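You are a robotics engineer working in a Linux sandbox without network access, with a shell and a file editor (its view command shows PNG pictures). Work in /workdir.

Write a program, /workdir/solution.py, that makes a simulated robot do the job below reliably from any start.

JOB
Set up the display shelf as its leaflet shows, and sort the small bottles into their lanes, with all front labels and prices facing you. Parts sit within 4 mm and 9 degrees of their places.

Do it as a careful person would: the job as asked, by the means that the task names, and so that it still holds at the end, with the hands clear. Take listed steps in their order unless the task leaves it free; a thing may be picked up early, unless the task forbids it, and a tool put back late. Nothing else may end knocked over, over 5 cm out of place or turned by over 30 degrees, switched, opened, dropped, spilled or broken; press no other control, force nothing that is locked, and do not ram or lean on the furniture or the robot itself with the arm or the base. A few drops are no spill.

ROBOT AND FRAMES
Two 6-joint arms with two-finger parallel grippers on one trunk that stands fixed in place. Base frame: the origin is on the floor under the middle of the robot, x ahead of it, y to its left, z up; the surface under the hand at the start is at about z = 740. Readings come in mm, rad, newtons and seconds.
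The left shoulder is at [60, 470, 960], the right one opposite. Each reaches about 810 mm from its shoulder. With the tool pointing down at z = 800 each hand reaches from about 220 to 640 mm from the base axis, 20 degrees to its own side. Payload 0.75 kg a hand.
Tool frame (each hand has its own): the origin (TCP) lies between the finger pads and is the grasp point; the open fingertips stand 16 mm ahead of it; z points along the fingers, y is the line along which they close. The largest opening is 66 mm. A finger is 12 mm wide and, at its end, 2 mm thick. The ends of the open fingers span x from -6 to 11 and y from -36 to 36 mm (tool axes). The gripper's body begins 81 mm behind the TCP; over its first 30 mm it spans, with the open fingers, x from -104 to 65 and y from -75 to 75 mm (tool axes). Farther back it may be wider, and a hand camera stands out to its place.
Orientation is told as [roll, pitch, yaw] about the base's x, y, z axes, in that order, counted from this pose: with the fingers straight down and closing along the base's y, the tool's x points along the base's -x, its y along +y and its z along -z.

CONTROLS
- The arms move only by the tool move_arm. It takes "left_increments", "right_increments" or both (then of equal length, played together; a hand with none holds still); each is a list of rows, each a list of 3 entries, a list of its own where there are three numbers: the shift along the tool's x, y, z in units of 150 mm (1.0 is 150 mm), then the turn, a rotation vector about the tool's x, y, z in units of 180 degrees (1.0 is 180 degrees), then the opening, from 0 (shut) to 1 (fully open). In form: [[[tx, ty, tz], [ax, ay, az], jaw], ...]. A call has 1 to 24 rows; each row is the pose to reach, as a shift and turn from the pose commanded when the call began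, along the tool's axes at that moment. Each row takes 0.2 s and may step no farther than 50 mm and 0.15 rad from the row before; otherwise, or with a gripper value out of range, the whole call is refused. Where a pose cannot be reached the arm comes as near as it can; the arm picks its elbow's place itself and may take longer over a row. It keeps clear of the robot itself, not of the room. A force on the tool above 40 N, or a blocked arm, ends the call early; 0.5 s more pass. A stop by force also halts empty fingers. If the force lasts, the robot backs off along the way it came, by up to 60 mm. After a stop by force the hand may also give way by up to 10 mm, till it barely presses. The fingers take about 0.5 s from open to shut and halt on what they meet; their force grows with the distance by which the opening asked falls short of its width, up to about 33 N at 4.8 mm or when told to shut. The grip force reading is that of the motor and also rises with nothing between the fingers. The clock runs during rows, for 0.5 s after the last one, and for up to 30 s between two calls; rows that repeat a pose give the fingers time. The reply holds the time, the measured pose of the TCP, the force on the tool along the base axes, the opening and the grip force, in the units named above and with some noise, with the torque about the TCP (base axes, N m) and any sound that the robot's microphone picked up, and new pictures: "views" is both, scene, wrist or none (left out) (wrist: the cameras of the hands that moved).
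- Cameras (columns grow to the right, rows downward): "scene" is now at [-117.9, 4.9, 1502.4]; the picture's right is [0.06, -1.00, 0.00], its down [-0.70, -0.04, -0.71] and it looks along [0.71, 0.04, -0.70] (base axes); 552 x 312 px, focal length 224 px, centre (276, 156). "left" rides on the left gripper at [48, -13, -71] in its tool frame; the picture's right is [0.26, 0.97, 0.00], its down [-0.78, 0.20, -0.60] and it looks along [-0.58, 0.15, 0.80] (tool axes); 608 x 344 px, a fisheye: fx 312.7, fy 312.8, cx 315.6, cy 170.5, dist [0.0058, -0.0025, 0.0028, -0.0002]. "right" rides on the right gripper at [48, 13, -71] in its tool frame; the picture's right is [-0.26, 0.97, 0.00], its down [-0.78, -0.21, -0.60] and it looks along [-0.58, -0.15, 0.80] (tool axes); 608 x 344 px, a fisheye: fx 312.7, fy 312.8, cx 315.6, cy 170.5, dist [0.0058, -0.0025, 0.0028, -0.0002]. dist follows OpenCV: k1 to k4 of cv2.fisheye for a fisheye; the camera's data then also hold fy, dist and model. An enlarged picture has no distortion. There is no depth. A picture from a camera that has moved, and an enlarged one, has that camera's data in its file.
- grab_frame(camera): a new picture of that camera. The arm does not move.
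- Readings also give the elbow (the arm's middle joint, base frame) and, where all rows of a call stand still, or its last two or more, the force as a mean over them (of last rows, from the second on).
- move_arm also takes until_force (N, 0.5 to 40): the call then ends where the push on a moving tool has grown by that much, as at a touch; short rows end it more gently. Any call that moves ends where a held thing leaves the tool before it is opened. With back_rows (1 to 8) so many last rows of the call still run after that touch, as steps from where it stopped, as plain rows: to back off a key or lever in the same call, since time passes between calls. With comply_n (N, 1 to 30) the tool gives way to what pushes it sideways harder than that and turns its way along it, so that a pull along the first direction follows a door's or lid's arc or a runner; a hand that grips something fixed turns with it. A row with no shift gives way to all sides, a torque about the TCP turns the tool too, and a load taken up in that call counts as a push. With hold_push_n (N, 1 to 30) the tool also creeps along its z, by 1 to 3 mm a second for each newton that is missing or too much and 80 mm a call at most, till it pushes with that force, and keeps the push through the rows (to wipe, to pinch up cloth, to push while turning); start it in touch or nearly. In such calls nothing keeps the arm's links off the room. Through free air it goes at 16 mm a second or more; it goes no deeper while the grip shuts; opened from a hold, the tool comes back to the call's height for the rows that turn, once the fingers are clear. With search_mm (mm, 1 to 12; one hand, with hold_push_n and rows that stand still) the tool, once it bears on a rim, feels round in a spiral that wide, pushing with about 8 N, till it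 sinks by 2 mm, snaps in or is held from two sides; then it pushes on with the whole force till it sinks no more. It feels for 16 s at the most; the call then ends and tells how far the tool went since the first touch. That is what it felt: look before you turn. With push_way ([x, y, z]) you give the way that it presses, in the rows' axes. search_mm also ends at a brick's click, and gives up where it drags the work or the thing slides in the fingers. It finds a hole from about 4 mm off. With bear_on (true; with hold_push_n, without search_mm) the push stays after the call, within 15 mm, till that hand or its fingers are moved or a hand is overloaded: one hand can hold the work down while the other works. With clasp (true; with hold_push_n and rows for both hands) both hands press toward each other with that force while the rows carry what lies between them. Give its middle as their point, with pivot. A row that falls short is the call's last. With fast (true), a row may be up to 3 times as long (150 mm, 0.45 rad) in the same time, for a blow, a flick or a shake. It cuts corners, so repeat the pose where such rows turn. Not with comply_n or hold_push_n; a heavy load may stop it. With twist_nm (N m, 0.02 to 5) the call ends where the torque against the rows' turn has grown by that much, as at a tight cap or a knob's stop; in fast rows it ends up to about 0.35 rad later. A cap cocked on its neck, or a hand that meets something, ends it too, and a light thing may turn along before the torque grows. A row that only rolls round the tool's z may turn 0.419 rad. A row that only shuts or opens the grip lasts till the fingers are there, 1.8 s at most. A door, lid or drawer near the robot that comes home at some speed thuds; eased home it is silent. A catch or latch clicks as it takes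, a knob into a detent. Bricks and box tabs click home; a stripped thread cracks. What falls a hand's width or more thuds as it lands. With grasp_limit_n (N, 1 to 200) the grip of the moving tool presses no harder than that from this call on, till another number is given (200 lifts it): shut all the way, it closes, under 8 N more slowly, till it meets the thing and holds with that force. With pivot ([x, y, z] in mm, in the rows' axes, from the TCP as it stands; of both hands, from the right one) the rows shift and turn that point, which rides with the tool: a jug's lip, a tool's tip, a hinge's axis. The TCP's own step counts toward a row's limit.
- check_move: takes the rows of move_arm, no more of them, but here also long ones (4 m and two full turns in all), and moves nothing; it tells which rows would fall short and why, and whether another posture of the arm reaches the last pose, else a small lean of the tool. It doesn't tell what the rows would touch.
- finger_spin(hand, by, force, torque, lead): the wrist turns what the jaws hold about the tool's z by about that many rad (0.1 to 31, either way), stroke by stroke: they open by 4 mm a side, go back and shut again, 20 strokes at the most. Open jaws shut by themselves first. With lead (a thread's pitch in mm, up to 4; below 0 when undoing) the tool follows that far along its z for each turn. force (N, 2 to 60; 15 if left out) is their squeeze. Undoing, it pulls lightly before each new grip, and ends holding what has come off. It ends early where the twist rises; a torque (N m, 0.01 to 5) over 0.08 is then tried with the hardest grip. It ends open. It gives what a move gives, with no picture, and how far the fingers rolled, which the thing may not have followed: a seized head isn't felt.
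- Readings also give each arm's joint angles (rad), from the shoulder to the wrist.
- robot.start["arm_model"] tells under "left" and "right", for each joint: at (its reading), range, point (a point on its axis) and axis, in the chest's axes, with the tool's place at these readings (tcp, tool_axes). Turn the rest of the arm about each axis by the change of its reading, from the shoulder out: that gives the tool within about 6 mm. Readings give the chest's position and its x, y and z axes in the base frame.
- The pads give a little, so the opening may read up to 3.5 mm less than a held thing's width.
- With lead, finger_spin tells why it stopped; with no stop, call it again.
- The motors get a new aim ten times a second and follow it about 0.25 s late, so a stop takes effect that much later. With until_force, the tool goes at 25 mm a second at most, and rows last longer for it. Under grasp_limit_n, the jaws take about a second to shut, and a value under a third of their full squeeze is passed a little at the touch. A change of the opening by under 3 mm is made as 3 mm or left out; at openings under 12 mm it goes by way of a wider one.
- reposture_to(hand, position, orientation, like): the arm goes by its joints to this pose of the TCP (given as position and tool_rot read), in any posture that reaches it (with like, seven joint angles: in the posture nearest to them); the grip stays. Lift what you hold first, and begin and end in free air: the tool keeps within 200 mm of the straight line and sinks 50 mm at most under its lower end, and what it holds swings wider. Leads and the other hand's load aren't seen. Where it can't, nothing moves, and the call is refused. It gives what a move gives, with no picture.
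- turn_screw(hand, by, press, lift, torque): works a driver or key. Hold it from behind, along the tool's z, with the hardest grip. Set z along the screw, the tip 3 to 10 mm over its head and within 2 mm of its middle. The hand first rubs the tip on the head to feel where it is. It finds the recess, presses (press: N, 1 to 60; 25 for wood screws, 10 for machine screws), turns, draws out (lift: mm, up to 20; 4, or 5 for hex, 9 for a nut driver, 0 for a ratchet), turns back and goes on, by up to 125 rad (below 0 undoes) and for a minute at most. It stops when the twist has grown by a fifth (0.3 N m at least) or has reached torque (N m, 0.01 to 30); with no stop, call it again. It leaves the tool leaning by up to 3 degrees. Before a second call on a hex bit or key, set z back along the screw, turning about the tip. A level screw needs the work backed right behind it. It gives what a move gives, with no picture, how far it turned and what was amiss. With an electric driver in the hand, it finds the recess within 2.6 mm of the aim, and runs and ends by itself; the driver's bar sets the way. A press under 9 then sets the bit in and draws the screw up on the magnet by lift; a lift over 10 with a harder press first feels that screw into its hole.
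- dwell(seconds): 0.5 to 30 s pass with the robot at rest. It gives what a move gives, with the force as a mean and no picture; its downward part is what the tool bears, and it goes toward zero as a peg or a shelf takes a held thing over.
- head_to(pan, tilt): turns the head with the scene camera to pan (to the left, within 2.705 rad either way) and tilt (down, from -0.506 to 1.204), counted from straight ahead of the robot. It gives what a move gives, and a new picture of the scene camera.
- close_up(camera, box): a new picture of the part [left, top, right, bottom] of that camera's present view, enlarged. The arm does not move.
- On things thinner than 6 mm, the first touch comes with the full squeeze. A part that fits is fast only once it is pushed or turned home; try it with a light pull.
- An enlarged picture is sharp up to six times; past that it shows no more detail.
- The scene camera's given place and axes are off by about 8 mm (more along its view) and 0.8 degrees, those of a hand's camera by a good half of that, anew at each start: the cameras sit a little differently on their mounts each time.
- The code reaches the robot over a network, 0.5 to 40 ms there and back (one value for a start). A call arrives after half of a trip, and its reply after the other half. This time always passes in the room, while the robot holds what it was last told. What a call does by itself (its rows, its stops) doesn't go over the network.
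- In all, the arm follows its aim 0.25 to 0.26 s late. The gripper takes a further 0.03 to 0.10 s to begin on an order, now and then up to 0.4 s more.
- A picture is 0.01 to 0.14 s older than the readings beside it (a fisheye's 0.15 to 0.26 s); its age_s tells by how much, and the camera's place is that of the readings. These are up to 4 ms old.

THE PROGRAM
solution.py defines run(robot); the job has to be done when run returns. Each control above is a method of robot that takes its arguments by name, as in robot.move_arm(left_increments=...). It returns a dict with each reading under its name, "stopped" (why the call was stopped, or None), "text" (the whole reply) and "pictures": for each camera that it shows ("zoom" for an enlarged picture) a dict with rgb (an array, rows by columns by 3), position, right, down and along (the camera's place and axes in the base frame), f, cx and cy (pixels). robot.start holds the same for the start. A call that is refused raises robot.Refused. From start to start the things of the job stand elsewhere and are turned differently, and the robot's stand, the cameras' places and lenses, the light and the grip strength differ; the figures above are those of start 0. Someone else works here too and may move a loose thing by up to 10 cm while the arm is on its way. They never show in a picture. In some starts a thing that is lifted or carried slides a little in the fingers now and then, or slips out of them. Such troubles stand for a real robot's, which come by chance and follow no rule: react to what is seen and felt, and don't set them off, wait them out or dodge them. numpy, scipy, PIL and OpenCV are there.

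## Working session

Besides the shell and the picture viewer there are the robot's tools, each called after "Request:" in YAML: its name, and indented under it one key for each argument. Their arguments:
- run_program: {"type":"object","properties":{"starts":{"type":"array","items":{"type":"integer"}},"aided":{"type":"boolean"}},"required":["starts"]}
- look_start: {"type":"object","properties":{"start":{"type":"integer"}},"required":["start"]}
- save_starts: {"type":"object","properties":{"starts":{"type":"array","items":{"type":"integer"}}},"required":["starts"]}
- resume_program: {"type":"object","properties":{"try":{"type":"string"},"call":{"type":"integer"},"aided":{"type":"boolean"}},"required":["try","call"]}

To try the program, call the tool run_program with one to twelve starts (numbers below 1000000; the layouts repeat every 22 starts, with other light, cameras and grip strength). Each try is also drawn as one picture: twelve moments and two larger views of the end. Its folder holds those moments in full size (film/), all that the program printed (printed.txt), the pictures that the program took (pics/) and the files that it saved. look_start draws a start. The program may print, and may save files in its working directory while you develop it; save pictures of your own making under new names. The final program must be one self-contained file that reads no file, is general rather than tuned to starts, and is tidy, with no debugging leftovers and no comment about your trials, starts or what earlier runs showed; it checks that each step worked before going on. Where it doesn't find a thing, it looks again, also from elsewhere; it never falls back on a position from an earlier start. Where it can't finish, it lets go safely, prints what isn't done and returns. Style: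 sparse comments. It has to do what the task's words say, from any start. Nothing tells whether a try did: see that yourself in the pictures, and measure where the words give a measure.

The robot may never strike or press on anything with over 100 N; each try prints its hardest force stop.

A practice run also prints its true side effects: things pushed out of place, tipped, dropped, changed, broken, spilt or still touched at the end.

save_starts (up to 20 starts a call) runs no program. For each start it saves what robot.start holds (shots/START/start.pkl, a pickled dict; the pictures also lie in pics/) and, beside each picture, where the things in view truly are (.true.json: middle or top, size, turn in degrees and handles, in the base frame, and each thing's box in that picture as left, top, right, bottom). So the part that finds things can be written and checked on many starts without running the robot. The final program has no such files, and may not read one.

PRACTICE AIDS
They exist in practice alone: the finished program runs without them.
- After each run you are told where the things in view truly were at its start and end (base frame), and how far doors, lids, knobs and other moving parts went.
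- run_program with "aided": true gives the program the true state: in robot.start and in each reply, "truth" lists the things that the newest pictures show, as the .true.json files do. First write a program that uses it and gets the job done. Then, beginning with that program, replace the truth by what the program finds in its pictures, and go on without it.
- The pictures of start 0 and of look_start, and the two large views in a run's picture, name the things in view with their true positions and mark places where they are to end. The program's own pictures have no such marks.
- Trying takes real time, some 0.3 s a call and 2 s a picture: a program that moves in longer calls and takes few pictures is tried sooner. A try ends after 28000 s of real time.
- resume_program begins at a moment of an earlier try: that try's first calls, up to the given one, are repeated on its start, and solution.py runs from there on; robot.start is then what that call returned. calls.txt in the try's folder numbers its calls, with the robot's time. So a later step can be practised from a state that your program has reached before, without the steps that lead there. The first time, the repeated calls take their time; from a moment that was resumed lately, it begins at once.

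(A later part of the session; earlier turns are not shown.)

```bash
cd /workdir; cat src/e_plan.py src/f_site.py
```

```text
# ---------------------------------------------------------------- planning

@dataclass(eq=False)
class Seat:
    """Where a part can stand: in a holder, or on the table. Its approach is a list of offsets, far to near."""
    holder: Frame
    local: np.ndarray
    approach: list
    play: np.ndarray

    @property
    def T(self):
        return self.at((0, 0, 0))

    def at(self, offset):
        return (np.eye(4) if self.holder is None else self.holder.T) @ pose(*offset) @ self.local

    def turned(self, angle):
        return Seat(self.holder, self.local @ about("z", angle), self.approach, self.play)


class Relief:
    """The height of what stands on the table, for telling where a hand can be."""
    CELL, CORNER, SIZE = 2, np.array([100, -760]), np.array([420, 820])

    def __init__(self, things):
        points = np.vstack([apply(thing.T, thing.shape.skin) for thing in things] + [[0, 0, 0]])
        heights = np.full(self.SIZE, TABLE_Z, np.float32)
        np.maximum.at(heights, self.cells(points.T), np.float32(points[:, 2]))
        for box in PLATFORM.boxes:
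            rows, columns = self.cells(box.T)
            heights[rows.min():rows.max(), columns.min():columns.max()] = box[:, 2].max()
        self.grown = {0: cv2.morphologyEx(heights, cv2.MORPH_CLOSE, np.ones((5, 5)))}

    def cells(self, points):
        return tuple(((points[k] - self.CORNER[k]) / self.CELL).astype(int).clip(0, self.SIZE[k] - 1) for k in (0, 1))

    def clears(self, poses, points, margin):
        """For each pose, whether the points that it carries keep the margin."""
        if margin not in self.grown:
            disc = cv2.getStructuringElement(cv2.MORPH_ELLIPSE, 2 * [margin // self.CELL * 2 + 1])
            self.grown[margin] = cv2.dilate(self.grown[0], disc) + margin
        cloud = (np.float32(poses[:, :3, :3]) @ np.float32(points.T) + np.float32(poses[:, :3, 3:])).transpose(1, 0, 2)
        return (cloud[2] > self.grown[margin][self.cells(cloud)]).all(1)

    def admits(self, arm, poses, points, margin):
        """The same for a hand with its forearm, where the arm can take the pose at all."""
        q, room = arm.solve(poses)
        free = (room > 0) & self.clears(poses, points, margin)
        free[free] = self.clears(poses[free], PALM.skin, margin)
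        if free.any():
            fore = poses @ pose(z=-TOOL)
            fore[:, :3, :3] = swung(arm.chain.sense * q[:, 0], q[:, 1] + q[:, 2])
            free[free] = self.clears(fore[free] @ pose(z=-FOREARM), LINK.skin, margin)
        return free


def raised(T, heights):
    return np.array([pose(z=height) @ T for height in heights])


def roadmap(arm, start, goal, level):
    """Poses to pass by: round the start, and scattered along the way, toward the robot and above."""
    rng, ends = np.random.default_rng(2), arm.solve(np.array([start, goal]))[0]
    vias = [pose(*shift) @ start for shift in itertools.product((0, -30, -170), range(-110, 111, 22), (20, 50))]
    for share in rng.uniform(-0.1, 1.1, 90).clip(0, 1):
        via = arm.chain.forward(ends[0] + share * (ends[1] - ends[0]))[2]
        if level:
            via = about("z", yaw_of(via @ inv(goal))) @ goal
        via[:3, 3] = start[:3, 3] + share * (goal - start)[:3, 3] + rng.uniform((-240, -90, 10), (30, 90, 220))
        vias.append(via)
    return vias


def find_path(arm, start, goal, points, relief, margin, level=False):
    """Straight moves from above the start to above the goal, by a best-first search that checks its edges late."""
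    heights, back = np.arange(0, 226, 15), 0.35 * unit((arm.shoulder - start)[:2, 3])
    slanted = [pose(*back * height, height) @ start for height in heights[2:7]]
    nodes = np.vstack([raised(start, heights), raised(goal, heights), roadmap(arm, start, goal, level), slanted])
    rise, drop = np.full((2, len(nodes)), np.inf)
    rise[:len(heights)] = drop[len(heights):2 * len(heights)] = heights + 60 * (heights > 0)
    if arm.held:
        rise[-len(slanted):] = heights[2:7] + 800
    usable = relief.admits(arm, nodes, points, margin)
    nodes, rise, drop = nodes[usable], rise[usable], drop[usable]
    if np.isinf(rise.min(initial=np.inf) + drop.min(initial=np.inf)):
        return None
    q, (distance, angle) = arm.solve(nodes)[0], apart(nodes[:, None], nodes)
    length = distance + 130 * angle
    costs = np.where(np.abs(q[:, None] - q).max(2) < 3.6, length + 120, np.inf)
    ahead = np.minimum((length + 120 + drop).min(1), drop)
    edges, reached = np.where(np.eye(len(nodes)), rise + ahead, np.inf), {}
    for _ in range(1500):
        last, node = np.unravel_index(edges.argmin(), edges.shape)
        spent, edges[last, node] = edges[last, node] - ahead[node], np.inf
        if np.isinf(spent):
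            break
        poses = between(nodes[last], nodes[node], np.linspace(0, 1, int(length[last, node] / 12) + 3))
        if (relief.admits(arm, poses[2::5], points, margin).all() and relief.admits(arm, poses, points, margin).all()
                and np.abs(np.diff(arm.solve(poses)[0], axis=0)).max() < 0.3):
            reached[node] = reached.get(last, []) + [nodes[node]]
            if np.isfinite(drop[node]):
                return reached[node]
            edges[node] = spent + costs[node] + ahead
            edges[:, list(reached)] = np.inf
    return None


def approach_opening(kind, grasp=np.eye(4)):
    return kind.thickness + (11 + 2 * round(abs(grasp[0, 3])) if kind.flat else 24)


def reach_costs(arm, leeway, T, grasps, heights):
    """What each grasp costs at a pose, by the room that it leaves the joints there and on the way up."""
    room = np.array([arm.solve(lifted @ grasps)[1] for lifted in raised(T, heights)])
    least = room[:2].min(0) + leeway
    return np.where(least > 0.02, 0.1 / np.maximum(least, 0.02), np.inf) + 0.3 * (room < 0).sum(0)


def grasp_cost(arm, kind, T, grasp, relief, eye, held):
    """The extra cost of a tight spot and of hiding the part from an eye; infinite if the hand would touch."""
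    opening = approach_opening(kind, grasp)
    closing = finger_shape(opening if kind.flat else kind.thickness + 8)
    own = kind.shape.distance(apply(grasp, np.vstack([PALM.skin, closing.skin]))).min()
    poses, fingers = raised(T @ grasp, (0, 20)), finger_shape(opening).skin
    for margin, cost in ((14, 0), (8, 0.4), (4, 1), (2, 2.5), (0, 5))[:5 if held else 4 * (own > 1.2)]:
        if relief.admits(arm, poses, fingers, margin).all():
            corners = apply(T, kind.shape.corners)
            sights = corners + unit(eye - corners) * np.arange(20, 330, 15)[:, None, None]
            hidden = PALM.distance(apply(inv(poses[0]), sights).reshape(-1, 3)).reshape(-1, 8).min(0) < 0
            return cost + 1.6 * hidden.mean()
    return np.inf


def carry_path(arm, kind, start, hold, seat, relief, margin):
    points = np.vstack([finger_shape(kind.thickness).skin, apply(inv(hold), kind.shape.skin)])
    return find_path(arm, start, seat.at(seat.approach[0]) @ hold, points, relief, margin, level=True)


@dataclass
class Hop:
    """One hand's carry of a part to a seat."""
    part: Frame
    arm: Arm
    grasp: np.ndarray
    seat: Seat
    cost: float


def plan_hop(arms, part, goals, relays, relief, eye):
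    """The first hop of the cheapest way to one of the goals, with up to two changes of grip on relay seats.

    A table holds the cost of each grasp of each arm at each place; an entry is checked once a best way uses it.
    """
    kind, seats, held = part.kind, [None] + goals + relays, [arm.held is part for arm in arms]
    present = [inv(part.local) if any(held) else kind.holds[0]]
    grasps, holds = np.vstack([kind.grasps, present]), np.vstack([kind.holds, present])
    places = [(part.T, grasps, (0, 30) if kind.flat else (0, 48))]
    places += [(seat.T, holds, (0, seat.approach[0][2])) for seat in seats[1:]]
    leeway = np.r_[0 * kind.costs, 0.02]
    costs = np.array([[reach_costs(arm, leeway, *place) for arm in arms] for place in places]) + np.r_[kind.costs / 2, 0]
    if any(held):
        costs[0] = np.inf
    costs[0, :, -1] = np.where(held, 0, np.inf)
    costs, anew = costs.reshape(len(places), -1), np.tile(np.r_[0 * kind.costs, np.inf], len(arms))
    detours = np.array([apart(T, part.T)[0] + apart(T, goals[0].T)[0] for T, _, _ in places]) / 500
    checked, tried = np.isinf(costs) | (costs == 0), 0
    while tried < 25:
        holding, stages = [costs[0]], []
        for _ in range(3):
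            stages.append((holding[-1] + costs).min(1) + detours + 4)
            holding.append((stages[-1][:, None] + costs)[1 + len(goals):].min(0, initial=np.inf) + anew)
        totals = np.array(stages)[:, 1:1 + len(goals)]
        if np.isinf(totals.min()):
            break
        last, place = np.add(np.unravel_index(totals.argmin(), totals.shape), (0, 1))
        used = []
        for stage in range(last, -1, -1):
            choice = (holding[stage] + costs[place]).argmin()
            used.append((place, choice))
            place = stage and (stages[stage - 1] + costs[:, choice])[1 + len(goals):].argmin() + 1 + len(goals)
            used.append((place, choice))
        place, choice = next((pair for pair in used[::-1] if not checked[pair]), used[-2])
        side, k = divmod(choice, len(grasps))
        T, poses, _ = places[place]
        if not checked[place, choice]:
            same = choice - k + np.flatnonzero((poses == poses[k]).all((1, 2)))
            costs[place, same] += grasp_cost(arms[side], kind, T, poses[k], relief, eye, anew[choice] > 0)
            checked[place, same] = True
        elif carry_path(arms[side], kind, part.T @ grasps[k], holds[k], seats[place], relief, 8 if any(held) else 12):
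            return Hop(part, arms[side], grasps[k], seats[place], totals.min())
        elif any(held):
            costs[place, choice], tried = np.inf, tried + 1
        else:
            costs[0, np.tile(apart(grasps, grasps[k])[1] < 20 * DEG, len(arms))] += 0.4
            costs[0, choice], tried = np.inf, tried + 1
    return None


# ---------------------------------------------------------------- what stands where

UPRIGHT = spread(1, 1, 0.02, 0.005, 0.005, 1)
SLOT_PLAY, BOTTLE_PLAY = spread(0.7, 0.7, 0.2, 0.1, 3, 0.6), spread(300, 300, 0.3, 0.1, 0.1, 300)
SLOT_APPROACH = [(0, 0, 30), (0, 0, 17)]
LANE_APPROACH = [(-25, -10, 75), (-5, 0, 66), (-5, 0, 19), (0, 0, 17), (0, 0, 4)]
SHELF_SLOTS = {
    "divider stand": ([pose(DIVIDER_X, y - LANE / 2, DECK) @ about("z", np.pi / 2) for y in LANES[:-1]],
                      [(-5, 0, 46), (-4, 0, 16), (-0.5, 0, 15)]),
    "guard stand": ([pose(0, 0, DECK)], [(-3, 0, 72), (-1, 0, 42), (0, 0, 29)]),
    "ticket stand": ([pose(TICKET_X, y, DECK) for y in LANES], SLOT_APPROACH)}
ROUND_TURNS = np.arange(-180, 180, 1.5) * DEG


class Part(Frame):
    """A loose thing of the job. Its doubt is how unsure the turn of a round one is."""

    def __init__(self, belief, kind, local, sigma, parent=None):
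        super().__init__(belief, local, sigma, parent, kind.shape, kind.name)
        self.kind, self.doubt, self.origin = kind, np.pi, None


def turns_on(z, degrees):
    return [pose(z=z) @ about("z", angle * DEG) for angle in degrees]


def inside_any(things, shape, T):
    middle = apply(T, shape.corners.mean(0))
    spots = [(apply(inv(thing.T), middle), thing.shape) for thing in things]
    return any(((spot > other.low - 8) & (spot < other.high + 8)).all() for spot, other in spots)


class Site:
    """The estimate of the work place, and the looks that keep it up to date."""

    def __init__(self, robot):
        self.robot, self.belief = robot, Belief()
        self.arms = [Arm(robot, side, self.belief) for side in ("left", "right")]
        self.lenses = dict(robot.start["pictures"], **robot.head_to(pan=0.08, tilt=0.82)["pictures"])
        self.camera = Frame(self.belief, camera_pose(self.lenses["scene"]), spread(6, 6, 10, 0.6, 0.6, 0.6), name="scene")
        self.fixtures, self.parts, self.order, self.bare = {}, [], None, []

    def things(self, *but):
        return [thing for thing in [*self.fixtures.values(), *self.parts] if thing not in but]

    def bodies(self, camera, but=None):
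        found = [(thing.shape, thing.T) for thing in self.things(but)] + [(PLATFORM, np.eye(4))]
        for arm in self.arms:
            found += [(arm.hand.shape, arm.hand.T)] + ([] if camera is arm.camera else arm.bodies())
        return found

    def landmarks(self):
        return [fixture for name, fixture in self.fixtures.items() if name == "shelf" or name in STANDS]

    def lacks(self, kind):
        return STOCK.count(kind) - sum(part.kind is kind for part in self.parts)

    def slots(self, kind):
        """The seats that take a kind of plate: those of the shelf, from the left, then those of its stand."""
        name = next(name for name in STANDS if kind in STANDS[name][2])
        places, approach = SHELF_SLOTS[name]
        seats = [Seat(self.fixtures.get("shelf"), place, approach, SLOT_PLAY) for place in places]
        seats += [Seat(self.fixtures.get(name), pose(*at, STAND_FLOOR), SLOT_APPROACH, SLOT_PLAY) for at in STANDS[name][3]]
        return [seat for seat in seats if seat.holder]

    def is_free(self, T, but=None):
        return all(apart(part.T, T)[0] > 15 for part in self.parts if part is not but)

    def close_up(self, camera, box):
        picture = self.robot.close_up(camera=camera.name, box=[int(round(side)) for side in box])["pictures"]["zoom"]
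        return Shot(picture, camera)

    def scene_box(self, points):
        whole = Shot(self.lenses["scene"], self.camera)
        pixels = whole.pixels(apply(inv(self.camera.T), points))
        size = whole.size * np.clip((np.ptp(pixels, axis=0) / whole.size).max(), 1 / 6, 1)
        return np.clip((pixels.min(0) + pixels.max(0) - size) / 2, 0, whole.size - size), size

    def scene_shot(self, *things, border=12):
        points = np.vstack([apply(thing.T, thing.shape.skin[::3]) for thing in things])
        corner, size = self.scene_box(np.vstack([points + border, points - border]))
        self.camera.loosen(spread(0.08, 0.08, 0.15, 0.006, 0.006, 0.006))
        return self.close_up(self.camera, np.r_[corner, corner + size])

    def closer(self, view, thing, border=25):
        return self.scene_shot(thing, border=border) if view.camera is self.camera else view

    def hand_shot(self, arm):
        """A wide view past the fingers; the pause lets the camera's delay pass."""
        time.sleep(0.25)
        lens = self.lenses[arm.side]
        box = np.array([-0.74, -0.32, 0.74, -0.14]) * lens["f"] + 2 * [lens["cx"], lens["cy"]]
        return self.close_up(arm.camera, box)

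    def hand_look(self, arm):
        """A hand's picture, after it has corrected that hand's pose by the landmarks in it."""
        shot = self.hand_shot(arm)
        if self.landmarks():
            self.fit(shot, self.landmarks(), 0.55)
        return shot

    def overview(self):
        """One picture of the whole table, joined from four enlarged ones."""
        corner, size = self.scene_box(np.array(list(itertools.product((300, 760), (-480, 660), (720, 930)))))
        tiles = [self.close_up(self.camera, np.r_[corner + size * 0.49 * at, corner + size * (0.51 + 0.49 * at)])
                 for at in np.array([(0, 0), (1, 0), (0, 1), (1, 1)])]
        first = tiles[0]
        joined = np.full((*(first.size[::-1] * 1.94).astype(int), 3), np.nan, np.float32)
        for tile in tiles:
            scale = first.f / tile.f
            placed = cv2.warpAffine(tile.rgb, np.c_[np.eye(2) * scale, first.centre - tile.centre * scale],
                                    joined.shape[1::-1], borderValue=3 * [np.nan])
            both = np.isfinite(joined + placed)
            joined = np.where(np.isnan(joined), placed * (joined[both].sum() + 1) / (placed[both].sum() + 1), joined)
        cx, cy = first.centre + 0.5
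        return Shot(dict(rgb=np.nan_to_num(joined), f=first.f, cx=cx, cy=cy), self.camera)

    def fit(self, shot, things, least=0.45):
        return fit(shot, things, lambda: self.bodies(shot.camera), least)

    def surface(self, shot, part):
        return shot.surface([(part.shape, part.T)] + self.bodies(shot.camera, part))

    def spot(self, shots, part, wider, centre=np.eye(4), least=0.45):
        """Fits a part to pictures, if need be ever farther from its estimate. None means that it is hidden."""
        before, best, kept = self.belief.save(), 0.0, None
        for reach, needed in ((0, least), (1, 0.55), (3, 0.6)):
            part.loosen(wider * reach, centre)
            shares = [share for share in [self.fit(shot, [part], 0.52) for shot in shots] if share is not None]
            if not reach:
                views = len(shares)
            if not views:
                return None
            share = sum(shares) / max(views, len(shares))
            if share > max(needed, best + 0.03 * reach) and self.is_free(part.T, part):
                best, kept = share, self.belief.save()
            self.belief.restore(before)
            if best > 0.92 - 0.2 * reach:
                break
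        if kept:
            self.belief.restore(kept)
            for shot in shots if part.kind.round else []:
                self.read_label(shot, part)
        return bool(kept)

    def read_label(self, shot, part):
        """Turns a round bottle's estimate as its label shows, weighed against what was known."""
        points, tone = self.surface(shot, part)
        square = (unit(points * (1, 1, 0)) * unit(apply(inv(part.T), shot.camera.T[:3, 3]) - points)).sum(1) > 0.2
        odds = label_odds(part.shape, points[square], tone[square], ROUND_TURNS)
        odds *= np.exp(-0.5 * (ROUND_TURNS / part.doubt) ** 2) + 1e-4
        turn = ROUND_TURNS[odds.argmax()]
        part.spin(turn)
        part.doubt = max(np.sqrt(np.average(2 - 2 * np.cos(ROUND_TURNS - turn), weights=odds)), 4 * DEG)

    def read_price(self, shot, ticket):
        """Turns a ticket's estimate round unless its printed side is where the picture has it."""
        points, tone = self.surface(shot, ticket)
        price = tone[(np.abs(points[:, 1:] - (0, 23.5)) < (24, 7.5)).all(1)].mean(1)
        if len(price) > 30 and (price.std() > 0.15) != (apply(inv(ticket.T), shot.camera.T[:3, 3])[0] < 0):
            ticket.spin(np.pi)

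    def search(self, view):
        """Looks in a view for all that is not found yet; tells whether everything now is."""
        if "shelf" not in self.fixtures:
            self.find_fixture(view, "shelf", SHELF, SHELF, range(-42, 43, 3))
        if "leaflet" not in self.fixtures:
            self.find_leaflet(view)
        self.find_bottles(view)
        for name, (_, _, kinds, _) in STANDS.items():
            if any(map(self.lacks, kinds)):
                self.find_stand(view, name)
                for holder in (name, "shelf"):
                    self.find_plates(view, kinds, self.fixtures.get(holder))
        if view.camera is self.camera:
            self.find_bare_table(view)
        return {"shelf", "leaflet"} <= set(self.fixtures) and not any(map(self.lacks, STOCK))

    def find_fixture(self, view, name, looks, shape, degrees):
        for _, T in detect(view, looks, turns_on(TABLE_Z, degrees), 10):
            if not inside_any(self.fixtures.values(), shape, T):
                before = self.belief.save()
                fixture = self.fixtures[name] = Frame(self.belief, T, UPRIGHT * (12, 12, 1, 1, 1, 6), None, shape, name)
                self.fit(view, [fixture], 0.3)
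                fixture.loosen(UPRIGHT)
                shot = self.closer(view, fixture)
                if (self.fit(shot, [fixture]) or 0) > 0.55:
                    return shot
                del self.fixtures[name]
                self.belief.restore(before)
        return None

    def find_leaflet(self, view):
        """Finds the leaflet, and reads the order of the lanes from its plan."""
        shot = self.find_fixture(view, "leaflet", LEAFLET, LEAFLET, range(-30, 31, 3))
        if shot:
            page = inv(shot.camera.T) @ self.fixtures["leaflet"].T @ LEAFLET_PAGE
            cell = np.array([(0, y, z + row) for y in range(-8, 9) for z in range(-5, 6) for row in PLAN_ROWS])
            lanes = [shot.colours(shot.pixels(apply(page, cell + (0, y, 0)))).mean(0) for y in PLAN_LANES]
            tops = [np.average([colour for _, colour in kind.shape.lofts[:2]], 0, (3, 1)) for kind in BOTTLES]
            misses = log_colour(np.array(lanes))[:, None] - log_colour(np.array(tops))
            self.order = linear_sum_assignment(misses.var(2) + 0.1 * misses.mean(2) ** 2)[1]

    def find_stand(self, view, name):
        """Searches for a stand, unless it still is where it was."""
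        (_, _, kinds, slots), stand = STANDS[name], self.fixtures.get(name)
        if stand:
            if (self.fit(self.closer(view, stand), [stand]) or 1) > 0.4:
                return
            self.parts = [part for part in self.parts if part.parent is not stand]
            del self.fixtures[name]
        bare = stand_shape(*STANDS[name])
        plates = [loft for x, y in slots for loft in moved(kinds[0].shape.lofts, x, y, STAND_FLOOR)]
        looks = Shape(*bare.lofts, *plates) if len(set(kinds)) == 1 else bare
        filled = Shape(*bare.lofts, *((rings, None) for rings, _ in plates), slack=bare.slack)
        if self.find_fixture(view, name, looks, filled, np.arange(-90, 90, 500 / bare.high[1])):
            self.fixtures[name].shape = bare

    def find_plates(self, view, kinds, holder):
        """Tries the missing ones of these kinds in a holder's free slots, matched to them by colour."""
        missing = [kind for kind in dict.fromkeys(kinds) for _ in range(self.lacks(kind))]
        seats = [seat for seat in self.slots(kinds[0]) if seat.holder is holder and self.is_free(seat.T)]
        shot = missing and seats and self.closer(view, holder, 55)
        while missing and seats:
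            bodies = [(kinds[0].shape, seat.T) for seat in seats]
            faces = [shot.surface([body] + bodies + self.bodies(shot.camera)) for body in bodies]
            pairs = linear_sum_assignment([[colour_misfit(kind.shape, *face) for kind in missing] for face in faces])
            parts = [Part(self.belief, missing[k], seats[at].local, SLOT_PLAY, holder) for at, k in zip(*pairs)]
            seats = [seat for at, seat in enumerate(seats) if at not in pairs[0]]
            self.parts += parts
            for part in parts:
                if not self.spot([shot], part, SLOT_PLAY):
                    self.parts.remove(part)
                    continue
                missing.remove(part.kind)
                if part.kind in TICKETS:
                    self.read_price(shot, part)

    def find_bottles(self, view):
        known, rests = len(self.parts), turns_on(TABLE_Z + TRAY_FLOOR, range(0, 360, 30))
        places = [(kind, *place) for kind in BOTTLES if self.lacks(kind) for place in detect(view, kind.shape, rests, 5)]
        for least in (0.66, 0.56):
            for kind, _, T in sorted(places, key=lambda place: -place[1]):
                if self.lacks(kind) and not inside_any(self.parts, kind.shape, T):
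                    poses = [T @ turn for turn in turns_on(0, (0,) if kind.round else range(0, 360, 60))]
                    self.try_part(view, kind, poses, spread(7, 7, 0.5, 0.02, 0.02, 1 if kind.round else 18), least)
        found = self.parts[known:]
        for part in found:
            group = [other for other in found if apart(other.T, part.T)[0] < 220]
            if len(group) > 4 and not inside_any(self.fixtures.values(), TRAY, part.T):
                feet = np.array([other.T[:2, 3] for other in group])
                across = np.linalg.svd(feet - feet.mean(0))[2][1]
                T = pose(*feet.mean(0), TABLE_Z) @ about("z", np.arctan2(across[1], across[0]))
                tray = Frame(self.belief, T, UPRIGHT * (5, 5, 1, 1, 1, 3), None, TRAY, f"tray {len(self.fixtures)}")
                self.fixtures[tray.name] = tray
                self.fit(self.closer(view, tray), [tray], 0.3)
        for part in found:
            self.parts.remove(part)
            turns = turns_on(self.floor_at(part.T) - part.T[2, 3], (0,) if part.kind.round else (0, 180))
            self.try_part(view, part.kind, [part.T @ turn for turn in turns], spread(4, 4, 0.5, 0.02, 0.02, 6), 0.5)

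    def floor_at(self, T):
        for fixture in self.fixtures.values():
            spot, shape = (inv(fixture.T) @ T)[:2, 3], fixture.shape
            if shape in (TRAY, SHELF) and ((spot > shape.low[:2]) & (spot < shape.high[:2])).all():
                return TABLE_Z + (TRAY_FLOOR if shape is TRAY else DECK)
        return TABLE_Z

    def try_part(self, view, kind, poses, sigma, least):
        """Adds a part at the best of some rough poses, if enough of its edges show there."""
        before = self.belief.save()
        part = Part(self.belief, kind, poses[0], sigma)
        self.parts.append(part)
        shot, outcomes = self.closer(view, part), []
        start = self.belief.save()
        for T in poses:
            part.reset(T, sigma)
            share = self.fit(shot, [part]) or 0
            if share > least and not inside_any(self.parts[:-1], kind.shape, part.T):
                outcomes.append((share - 0.5 * colour_misfit(kind.shape, *self.surface(shot, part)), self.belief.save()))
            self.belief.restore(start)
        if not outcomes:
            self.parts.remove(part)
            return self.belief.restore(before)
        self.belief.restore(max(outcomes, key=lambda outcome: outcome[0])[1])
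        if kind.round:
            self.read_label(shot, part)

    def find_bare_table(self, view):
        """Places before the shelf that show the table's wood all round."""
        places = np.array(list(itertools.product(range(230, 351, 20), range(-300, 301, 20), [TABLE_Z])))
        patch = np.array(list(itertools.product(range(-40, 41, 10), range(-40, 41, 10), [0])))
        pixels = view.pixels(apply(inv(view.camera.T), places[:, None] + patch))
        wood = likeness(view.colours(pixels, balanced(view.rgb)), WOOD) > 0.15
        self.bare = places[wood.mean(1) > 0.9]
```

```bash
cd /workdir; cat src/a_geom.py src/b_models.py src/b_products.py
```

```text
"""Sets up the display shelf: dividers, front guard, price tickets, then the bottles lane by lane.

Solid models of all things are fitted to the edges in enlarged pictures. The fits feed one joint
estimate of the things, the cameras and the arms' errors, on which every move is planned and checked.
Units are mm and rad; poses are 4 x 4 matrices.
"""
import functools
import itertools
import time
from dataclasses import dataclass

import cv2
import numpy as np
from scipy.ndimage import distance_transform_edt
from scipy.optimize import linear_sum_assignment
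from scipy.spatial.transform import Rotation

DEG = np.pi / 180
TABLE_Z = 740.0
inv = np.linalg.inv
norm = np.linalg.norm


class Trouble(Exception):
    """A step did not work."""


# ---------------------------------------------------------------- poses

def pose(x=0.0, y=0.0, z=0.0, turn=(0.0, 0.0, 0.0)):
    T = np.eye(4)
    T[:3, :3] = cv2.Rodrigues(np.array(turn, float))[0]
    T[:3, 3] = x, y, z
    return T


def about(axis, angle):
    return pose(turn=np.eye(3)["xyz".index(axis)] * angle)


def twist(d):
    return pose(*d[:3], turn=d[3:])


def turn_of(T):
    return Rotation.from_matrix(T[..., :3, :3]).as_rotvec()


def yaw_of(T):
    return np.arctan2(T[..., 1, 0] - T[..., 0, 1], T[..., 0, 0] + T[..., 1, 1])


def lean_of(T):
    return np.arccos(np.clip(T[2, 2], -1, 1))


def apply(T, points):
    return np.asarray(points) @ T[:3, :3].T + T[:3, 3]


def unit(v):
    return v / np.maximum(norm(v, axis=-1, keepdims=True), 1e-9)


def adjoint(T):
    A = np.zeros((6, 6))
    A[:3, :3] = A[3:, 3:] = T[:3, :3]
    A[:3, 3:] = np.cross(T[:3, 3], T[:3, :3], axis=0)
    return A


def between(A, B, shares):
    poses = np.tile(A, (len(shares), 1, 1))
    poses[:, :3, :3] = A[:3, :3] @ Rotation.from_rotvec(np.outer(shares, turn_of(inv(A) @ B))).as_matrix()
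    poses[:, :3, 3] += np.outer(shares, B[:3, 3] - A[:3, 3])
    return poses


def apart(A, B):
    """The distance and the angle between poses."""
    cosine = ((A[..., :3, :3] * B[..., :3, :3]).sum((-1, -2)) - 1) / 2
    return norm(A[..., :3, 3] - B[..., :3, 3], axis=-1), np.arccos(np.clip(cosine, -1, 1))


# ---------------------------------------------------------------- joint estimate

class Belief:
    """An error-state Kalman filter over a tree of frames."""

    def __init__(self):
        self.cov = np.zeros((0, 0))
        self.frames = []

    def add(self, frame, sigma):
        first = len(self.cov)
        self.cov = np.pad(self.cov, (0, len(sigma)))
        self.cov[first:, first:] = np.diag(np.square(sigma))
        self.frames.append(frame)
        return slice(first, len(self.cov))

    def save(self):
        return self.cov.copy(), [(frame, frame.local, frame.parent) for frame in self.frames]

    def restore(self, saved):
        self.cov, self.frames = saved[0].copy(), [frame for frame, _, _ in saved[1]]
        for frame, local, parent in saved[1]:
            frame.local, frame.parent = local, parent

    def shift(self, step):
        for frame in self.frames:
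            frame.nudge(step[frame.span])

    def basis(self, rows):
        """The state's directions, of unit prior variance, that these rows can tell apart."""
        cross = self.cov @ rows.T
        values, vectors = np.linalg.eigh(rows @ cross)
        keep = values > 1e-6
        return cross @ vectors[:, keep] / np.sqrt(values[keep])

    def observe(self, rows, misses, sigma):
        cross = self.cov @ rows.T
        gain = cross @ inv(rows @ cross + np.diag(np.square(sigma)))
        self.cov -= gain @ cross.T
        self.cov = (self.cov + self.cov.T) / 2
        self.shift(gain @ misses)


def spread(x, y, z, roll, pitch, yaw):
    """Standard deviations of a pose, from mm and degrees."""
    return np.array([x, y, z, roll * DEG, pitch * DEG, yaw * DEG])


class Frame:
    """An uncertain pose, relative to a parent frame or to the room."""

    def __init__(self, belief, local, sigma, parent=None, shape=None, name=""):
        self.belief, self.local, self.parent, self.shape, self.name = belief, local, parent, shape, name
        self.span = belief.add(self, sigma)

    @property
    def T(self):
        return self.local if self.parent is None else self.parent.T @ self.local

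    def jacobian(self):
        J = np.zeros((6, len(self.belief.cov))) if self.parent is None else self.parent.jacobian()
        J[:, self.span] += adjoint(self.T)
        return J

    def nudge(self, step):
        self.local = self.local @ twist(step)

    def loosen(self, sigma, centre=np.eye(4)):
        A = adjoint(centre)
        self.belief.cov[self.span, self.span] += A @ np.diag(np.square(sigma)) @ A.T

    def reset(self, local, sigma, parent=None):
        self.local, self.parent = local, parent
        self.belief.cov[self.span] = self.belief.cov[:, self.span] = 0
        self.loosen(sigma)

    def spin(self, angle):
        A, cov = adjoint(about("z", -angle)), self.belief.cov
        self.local = self.local @ about("z", angle)
        cov[self.span] = A @ cov[self.span]
        cov[:, self.span] = cov[:, self.span] @ A.T

    def rows_against(self, other):
        """How this frame's pose, relative to another and in its own axes, follows from the state."""
        return adjoint(inv(self.T)) @ (self.jacobian() - (0 if other is None else other.jacobian()))

    def pin(self, other, local, sigma):
        """Takes in that this frame stands at a pose relative to another, as a slot or a floor makes it."""
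        miss = inv(self.T) @ (local if other is None else other.T @ local)
        self.belief.observe(self.rows_against(other), np.r_[miss[:3, 3], turn_of(miss)], sigma)


# ---------------------------------------------------------------- solids

class Shape:
    """Convex solids and their edges, lofted through stacks of polygons: (rings, colour) pairs.

    A loft without a colour is a rough one: it only hides what lies behind it. Labels have crisp edges and
    lettering has none; both are (from, to: degrees round from the front, low, high, colour). Slack is how
    far the real edges may be off, and shading how far the log brightness of its faces may.
    """

    def __init__(self, *lofts, labels=(), lettering=(), slack=0.15, shading=0.0):
        self.lofts, self.solids, self.patches = lofts, [], [*labels, *lettering]
        self.slack, self.shading = slack, shading
        edges, painted, boxes = [], [], []
        for rings, colour in lofts:
            rings = np.array(rings, float)
            ahead, mid = np.roll(rings, -1, 1), rings.mean(1)
            lid = unit(np.cross(rings - mid[:, None], ahead - mid[:, None]).sum(1))
            sense = np.sign(lid[0] @ (mid[-1] - mid[0]))
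            lid *= sense
            side = sense * unit(np.cross(ahead[1:] - rings[:-1], rings[1:] - ahead[:-1]))
            for k, normals in enumerate(side):
                corners = rings[k:k + 2].reshape(-1, 3)
                normals = np.vstack([normals, -lid[k], lid[k + 1]])
                self.solids.append((normals, (corners @ normals.T).max(0), colour))
                boxes.append(list(itertools.product(*zip(corners.min(0), corners.max(0)))))
            ends = np.ones_like(side[:1])
            faces = np.vstack([-lid[0] * ends, side, lid[-1] * ends])
            edges.append(np.vstack([np.stack([rings, ahead, faces[:-1], faces[1:]], 2),
                                    np.stack([rings[:-1], rings[1:], side, np.roll(side, 1, 1)], 2)]).reshape(-1, 4, 3))
            painted += [colour is not None] * len(edges[-1])
        edges = np.vstack(edges)
        self.boxes = np.array(boxes)
        self.low, self.high = self.boxes.min((0, 1)), self.boxes.max((0, 1))
        self.corners = np.array(list(itertools.product(*zip(self.low, self.high))))
        most = max(len(offsets) for _, offsets, _ in self.solids)
        self.planes = np.stack([np.resize(np.c_[normals, offsets], (most, 4)) for normals, offsets, _ in self.solids], 1)
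        self.edges = np.vstack([edges[painted]] + [self.border(*label[:4]) for label in labels])
        self.creases = ((self.edges[:, 2] * self.edges[:, 3]).sum(1) < 0.6) | (np.arange(len(self.edges)) >= sum(painted))

    def skin(self):
        """Points all over the surface."""
        points = []
        for rings, colour in self.lofts:
            rings, gap = np.array(rings, float), 14 if colour is None else 8
            rings = np.vstack([0 * rings[:1] + rings[0].mean(0), rings, 0 * rings[:1] + rings[-1].mean(0)])
            for lower, upper in zip(rings, rings[1:]):
                band = np.linspace(lower, upper, int(norm(upper - lower, axis=1).max() / gap) + 2).transpose(1, 0, 2)
                points += [np.linspace(a, b, int(norm(b - a, axis=1).max() / gap) + 1, endpoint=False).reshape(-1, 3)
                           for a, b in zip(band, np.roll(band, -1, 0))]
        return np.unique(np.vstack(points).round(), axis=0)

    def border(self, first, last, low, high):
        bearings = np.linspace(first, last, (last - first) // 15 + 2) * DEG
        out = np.c_[-np.cos(bearings), -np.sin(bearings), 0 * bearings]
        out, hubs = np.vstack([out, out[::-1]]), np.repeat([(0, 0, low), (0, 0, high)], len(out), 0)
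        probes = hubs + np.arange(0.1, 40, 0.2)[:, None, None] * out
        points = hubs + out * 0.2 * (self.distance(probes.reshape(-1, 3)) < 0).reshape(-1, len(out), 1).sum(0)
        return np.stack([points, np.roll(points, -1, 0), out, out], 1)

    def printed(self, points, ground):
        """The colours at points of the surface."""
        colours, bearing = np.tile(np.float32(ground), (len(points), 1)), np.arctan2(-points[:, 1], -points[:, 0]) / DEG
        for first, last, low, high, ink in self.patches:
            colours[((bearing - first) % 360 < last - first) & (points[:, 2] > low) & (points[:, 2] < high)] = ink
        return colours

    def distance(self, points):
        """How far the points are from the surface, at the least."""
        planes = self.planes.astype(np.float32)
        return (planes[..., :3] @ points.T.astype(np.float32) - planes[..., 3:]).max(0).min(0)


def rect(x0, x1, y0, y1, z):
    return [(x0, y0, z), (x1, y0, z), (x1, y1, z), (x0, y1, z)]


def block(x0, x1, y0, y1, z0, z1, colour=None, bevel=None):
    """A box; bevel gives the top's insets on its four sides and the height of the slope."""
    if bevel is None:
        return [rect(x0, x1, y0, y1, z0), rect(x0, x1, y0, y1, z1)], colour
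    a, b, c, d, height = bevel
    return [rect(x0, x1, y0, y1, z0), rect(x0, x1, y0, y1, z1 - height),
            rect(x0 + a, x1 - b, y0 + c, y1 - d, z1)], colour


def moved(lofts, x, y, z=0.0):
    return [(np.array(rings) + (x, y, z), colour) for rings, colour in lofts]


def paired(axis, *lofts):
    mirror = np.where(np.arange(3) == "xyz".index(axis), -1, 1)
    return list(lofts) + [(np.array(rings) * mirror, colour) for rings, colour in lofts]



# ---------------------------------------------------------------- models of the things
# A thing's own axes: origin under its middle, front toward -x, y to the left, z up.
# The shelf's origin lies on the table under the middle of the guard's slot.

WOOD, CARD, SLATE, WHITE = (150, 116, 86), (146, 112, 80), (84, 92, 106), (228, 224, 222)
GREY, GLASS, RED, BLACK = (150, 150, 152), (196, 200, 206), (196, 44, 42), (4, 4, 4)
TEAL, AMBER, MINT, SOOT = (20, 120, 130), (225, 150, 20), (180, 220, 200), (62, 70, 64)
CREAM, STEEL, PURPLE, GREEN, BROWN = (240, 212, 175), (80, 92, 94), (135, 80, 190), (105, 130, 55), (85, 62, 48)

LANE, DECK, STAND_FLOOR, TRAY_FLOOR, SLOT_DEPTH = 78.0, 16.6, 8.1, 4.0, 12.0
LANES = LANE * np.array([1.5, 0.5, -0.5, -1.5])
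TICKET_X, DIVIDER_X, BOTTLE_XS = -25.0, 86.8, (134.7, 86.8, 38.9)
FINGER_X = 3.6
DOWN = about("y", np.pi)


def pocket(x, y, width, length, floor, colour):
    """A slot along y with a lead-in; width and length are halves of its inside."""
    top, wall, bevel = floor + SLOT_DEPTH - 0.1, 3.15, 1.25
    return moved(paired("x", block(width, width + wall, -length - wall, length + wall, floor, top, colour,
                                   (bevel, 0, 0, 0, 3)))
                 + paired("y", block(-width, width, length, length + wall, floor, top, colour, (0, 0, bevel, 0, 3))),
                 x, y)


def shelf_shape():
    lofts = [block(-34.6, 173.3, -167.4, 167.4, 1.1, DECK, SLATE), block(168.1, 171.6, -154.1, 154.1, DECK, 51.1, SLATE)]
    lofts += paired("y", block(9.2, 171.6, 154.1, 157.8, DECK, 51.1, SLATE),
                    block(-2.5, 2.5, 162.0, 166.2, DECK, 42.5, WHITE, (0, 0, 1.85, 0, 3)),
                    *paired("x", block(2.5, 9.1, 154.0, 166.2, DECK, 42.5, WHITE, (1.85, 0, 0, 0, 3))))
    lofts += paired("x", block(2.5, 5.65, -154.0, 154.0, DECK, 24.5, WHITE, (1.4, 0, 0, 0, 2.5)))
    for y in LANES:
        lofts += pocket(TICKET_X, y, 2.45, 32.55, DECK, WHITE)
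        right, left = (-154.1 if y < -LANE else y - 36.55), (154.1 if y > LANE else y + 36.55)
        bevel = (0, 0, 1.4 * (y > -LANE), 1.4 * (y < LANE), 2.5)
        lofts += [block(x0, x1, right, left, DECK, 28.5, WHITE, bevel) for x0, x1 in ((6.1, 15.1), (158.8, 168.1))]
    return Shape(*lofts)


def stand_shape(depth, width, kinds, slots):
    lofts = [block(-depth, depth, -width, width, 0, STAND_FLOOR, GREY)]
    for x, y in slots:
        lofts += pocket(x, y, 3.0, kinds[0].shape.high[1] + 1, STAND_FLOOR, GREY)
    return Shape(*lofts, slack=0.3)


def tray_shape(depth=81.0, width=134.0, height=24.0):
    return Shape(block(-depth, depth, -width, width, 0, TRAY_FLOOR, CARD),
                 *paired("x", block(depth - 3, depth, -width, width, 0, height, CARD)),
                 *paired("y", block(-depth, depth, width - 3, width, 0, height, CARD)), slack=1.0)


def slab(length, height, low_radius, top_radius, colour):
    outline = []
    for k, radius in enumerate((low_radius, low_radius, top_radius, top_radius)):
        y, z = (length / 2 - radius) * (1, -1, -1, 1)[k], (radius, height - radius)[k > 1]
        for angle in -np.pi / 2 * (k + np.linspace(0, 1, 2 + int(radius ** 0.6))):
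            outline.append((y + radius * np.cos(angle), z + radius * np.sin(angle)))
    return [[(x, y, z) for y, z in outline] for x in (-2, 2)], colour


def turned(colour, *sections):
    """A loft through sections: (z, radius) or (z, half depth, half width, y of the middle, squareness)."""
    angles = np.arange(20) * np.pi / 10
    rings = []
    for z, depth, *rest in sections:
        width, middle, power = rest or (depth, 0, 2)
        x, y = np.cos(angles), np.sin(angles)
        size = (np.abs(x) ** power + np.abs(y) ** power) ** (-1 / power)
        rings.append(np.c_[depth * x * size, middle + width * y * size, np.full(len(x), z)])
    return rings, colour


@functools.lru_cache(maxsize=64)
def finger_shape(opening):
    y = opening / 2
    tip, waist = rect(-1.4, 8.7, y - 0.1, y + 0.9, 15.8), rect(-16.0, 17.05, y + 3.9, y + 20.05, -26.05)
    root = [waist, rect(-27, 32, y + 6, y + 26, -44), rect(-29, 34, y + 7, y + 30, -54), rect(-22, 28, y + 7, y + 30, -76)]
    return Shape(*paired("y", ([tip, waist], BLACK), (root, None)))


PALM = Shape(block(-24, 26, -78, 78, -102, -74), block(-36, 36, -36, 36, -225, -102), block(36, 66, -28, 28, -100, -66),
             ([rect(-116, -58, -24, 24, -102), rect(-116, -30, -24, 24, -124), rect(-80, -30, -24, 24, -148)], None))
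LINK = Shape(block(-45, 45, -40, 40, -35, 335))
PLATFORM = Shape(block(-200, 194, -760, 760, TABLE_Z, 832), *paired("y", block(-10, 130, 400, 540, 832, 940)))
SHELF, TRAY = shelf_shape(), tray_shape()
LEAFLET_PAGE = pose(z=6) @ about("y", 28.5 * DEG)
PLAN_LANES, PLAN_ROWS = (-62.5, -88, -113.5, -139), (36, 51.5, 67)
LEAFLET = Shape((apply(LEAFLET_PAGE, block(0, 2, -210, 210, 0, 297)[0]), WHITE),
                (apply(LEAFLET_PAGE, block(-0.2, 0, -155, -46, 12, 80)[0]), (70, 70, 76)), slack=1.5)


@dataclass(eq=False)
class Kind:
    """A sort of part: how it looks, the hand's poses for taking it, and the holds that these end in."""
    name: str
    shape: Shape
    grasps: np.ndarray
    holds: np.ndarray
    costs: np.ndarray
    thickness: float
    mass: float
    reversible: bool = False
    cap: np.ndarray = None
    origin: tuple = (0, 0)

    @property
    def flat(self):
        return self.cap is None

    @property
    def round(self):
        return abs(self.shape.high[0] - self.shape.high[1]) < 1


def plate(name, outline, mass, offsets, depths, most_lean=12, reversible=False):
    """Plates are pinched from the top edge. A hand that leans out of their plane first tips them in their slot."""
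    shape, grasps, holds, costs = Shape(outline, slack=0.25, shading=0.6), [], [], []
    leans = [(lean, pose(z=6) @ about("y", np.clip(lean, -9, 9) * DEG) @ pose(z=-6), lean - np.clip(lean, -9, 9))
             for lean in range(-most_lean, most_lean + 1, 3)]
    for offset, depth, tilt, spin in itertools.product(offsets, depths, range(-70, 71, 10), (-90, 90)):
        spot = pose(0, offset, shape.high[2] - depth)
        tool = about("x", tilt * DEG) @ about("z", spin * DEG) @ DOWN @ pose(-FINGER_X, 0, -7)
        for lean, tipped, rest in leans:
            grasps.append(tipped @ spot @ about("y", rest * DEG) @ tool)
            holds.append(spot @ tool)
            costs.append((offset / 70) ** 2 + (tilt / 55) ** 2 + (lean / 8) ** 2 + abs(lean) / 8 + (max(depths) - depth) / 6)
    return Kind(name, shape, np.array(grasps), np.array(holds), np.array(costs), 4.0, mass, reversible)


def bottle(name, origin, cap, thickness, lofts, labels, lettering, spins=range(0, 360, 15)):
    """Bottles are held by the cap, with the tool spun round it and tilted. The origin is told from the middle."""
    grasps, costs = [], []
    for spin, tilt in itertools.product(spins, (-35, -20, 0, 15, 28, 38, 46, 54, 62, 70)):
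        grasps.append(pose(*cap) @ about("z", spin * DEG) @ about("y", -tilt * DEG) @ DOWN @ pose(-FINGER_X, 0, -7))
        costs.append((tilt / 50) ** 2)
    shape = Shape(*lofts, labels=labels, lettering=lettering, slack=0.4, shading=0.3)
    return Kind(name, shape, np.array(grasps), np.array(grasps), np.array(costs), thickness, 0.22, False, np.array(cap), origin)


DIVIDER = plate("divider", slab(160, 55, 2, 14.5, RED), 0.04, (-50, -25, 0, 25, 50), (12, 24), reversible=True)
GUARD = plate("front guard", slab(322, 40, 0.5, 0.5, GLASS), 0.06, range(-140, 141, 28), (10, 15), 24, reversible=True)
TICKETS = [plate(name + " ticket", slab(64, 46, 0.5, 0.5, colour), 0.015, (-18, 0, 18), (11, 18))
           for name, colour in (("toilet cleaner", (35, 115, 120)), ("bathroom cleaner", (205, 140, 40)),
                                ("bleach", (150, 205, 155)), ("floor cleaner", (225, 212, 188)))]
STANDS = {"divider stand": (44.8, 95.3, [DIVIDER] * 3, [(-34, 0), (0, 0), (34, 0)]),
          "ticket stand": (44.6, 94.9, TICKETS, list(itertools.product((-24, 24), (-48, 48)))),
          "guard stand": (25.0, 174.4, [GUARD], [(0, 0)])}

BOTTLES = [
    bottle(
        "toilet cleaner", (-1.0, -0.5), (0, 8.8, 140), 24,
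        [turned(TEAL, (0, 16.1, 25.4, 0, 3.5), (5, 18.3, 28, 0, 3.5), (50, 18.7, 29.2, 0, 3.5), (93, 18.9, 28.8, 0, 3.5),
                (116, 15.6, 19.6, 11.1, 2.6), (130, 12.3, 14.3, 14.1, 2.3), (134.6, 9, 9, 9.6, 2)),
         turned(CREAM, (134.6, 12.2, 12.2, 8.8, 2), (145, 12, 12, 8.8, 2), (153, 8.3, 8.9, 7.6, 2), (168, 4, 4.6, -8, 2))],
        [(-41, 52, 22.5, 89, (215, 190, 145)), (131, 229, 10.5, 87, (215, 190, 145))], [],
        spins=[a + b for a in (90, 270) for b in range(-45, 46, 15)]),
    bottle(
        "bathroom cleaner", (-1.2, -0.3), (0, 0, 158), 28,
        [turned(AMBER, (0, 15.6, 27.6, 0, 3.7), (5, 18.5, 29.3, 0, 3.7), (31.7, 16.5, 27.2, 0, 3.7),
                (112.8, 17, 26.8, 0, 3.7), (122.9, 18.5, 28.5, 0, 3.7), (136, 18.1, 28, 0, 3.7), (143, 17.3, 20, 0, 2.6),
                (147.7, 13)),
         turned(STEEL, (147.7, 14.7), (170, 13))],
        [(-56, 56, 25, 85, SOOT), (-56, 56, 85, 115, (185, 210, 180)), (127, 233, 26, 109, SOOT)],
        [(-45, 45, 64, 79, (120, 125, 120)), (139, 221, 33, 50, (190, 185, 180))]),
    bottle(
        "bleach", (-0.2, 0), (0, 0, 174), 25.5,
        [turned(MINT, (0, 20.2), (5, 23.1), (79.5, 23.1), (97.1, 17.8), (109.4, 17.7), (120.8, 23.5), (142.6, 23.2),
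                (152, 19.2), (163.6, 11.2)),
         turned(PURPLE, (163.6, 12.8), (186, 12.8))],
        [(0, 360, 21.5, 73, BROWN)],
        [(-38, 38, 52.5, 60, (165, 150, 135)), (-24, 24, 27, 31.5, (100, 110, 85)), (61, 116, 39, 65, (215, 210, 200)),
         (68, 109, 45.5, 61, (135, 130, 125)), (133, 176, 28, 67, (112, 94, 80)), (182, 218, 28, 67, (112, 94, 80)),
         (241, 286, 29, 66, (112, 94, 80))]),
    bottle(
        "floor cleaner", (-0.5, 0.3), (0, 3.8, 161), 24,
        [turned(WHITE, (0, 14.2, 25.9, 0, 4.7), (7, 20.2, 31.5, 0, 4.7), (126, 20.3, 32.5, 0, 4.7),
                (141, 18.2, 26.8, 1.8, 4.7), (148, 14.6, 14.7, 3.5, 2), (152.2, 9.7, 9.7, 3.8, 2)),
         turned(GREEN, (152.2, 12, 12, 3.8, 2), (171, 12, 12, 3.8, 2))],
        [(-52, 23, 82.5, 108, (105, 125, 65))], [(29, 52, 47, 108, (125, 122, 115)), (128, 151, 47, 108, (125, 122, 115))])]
STOCK = [DIVIDER] * 3 + [GUARD] + TICKETS + BOTTLES * 3
```

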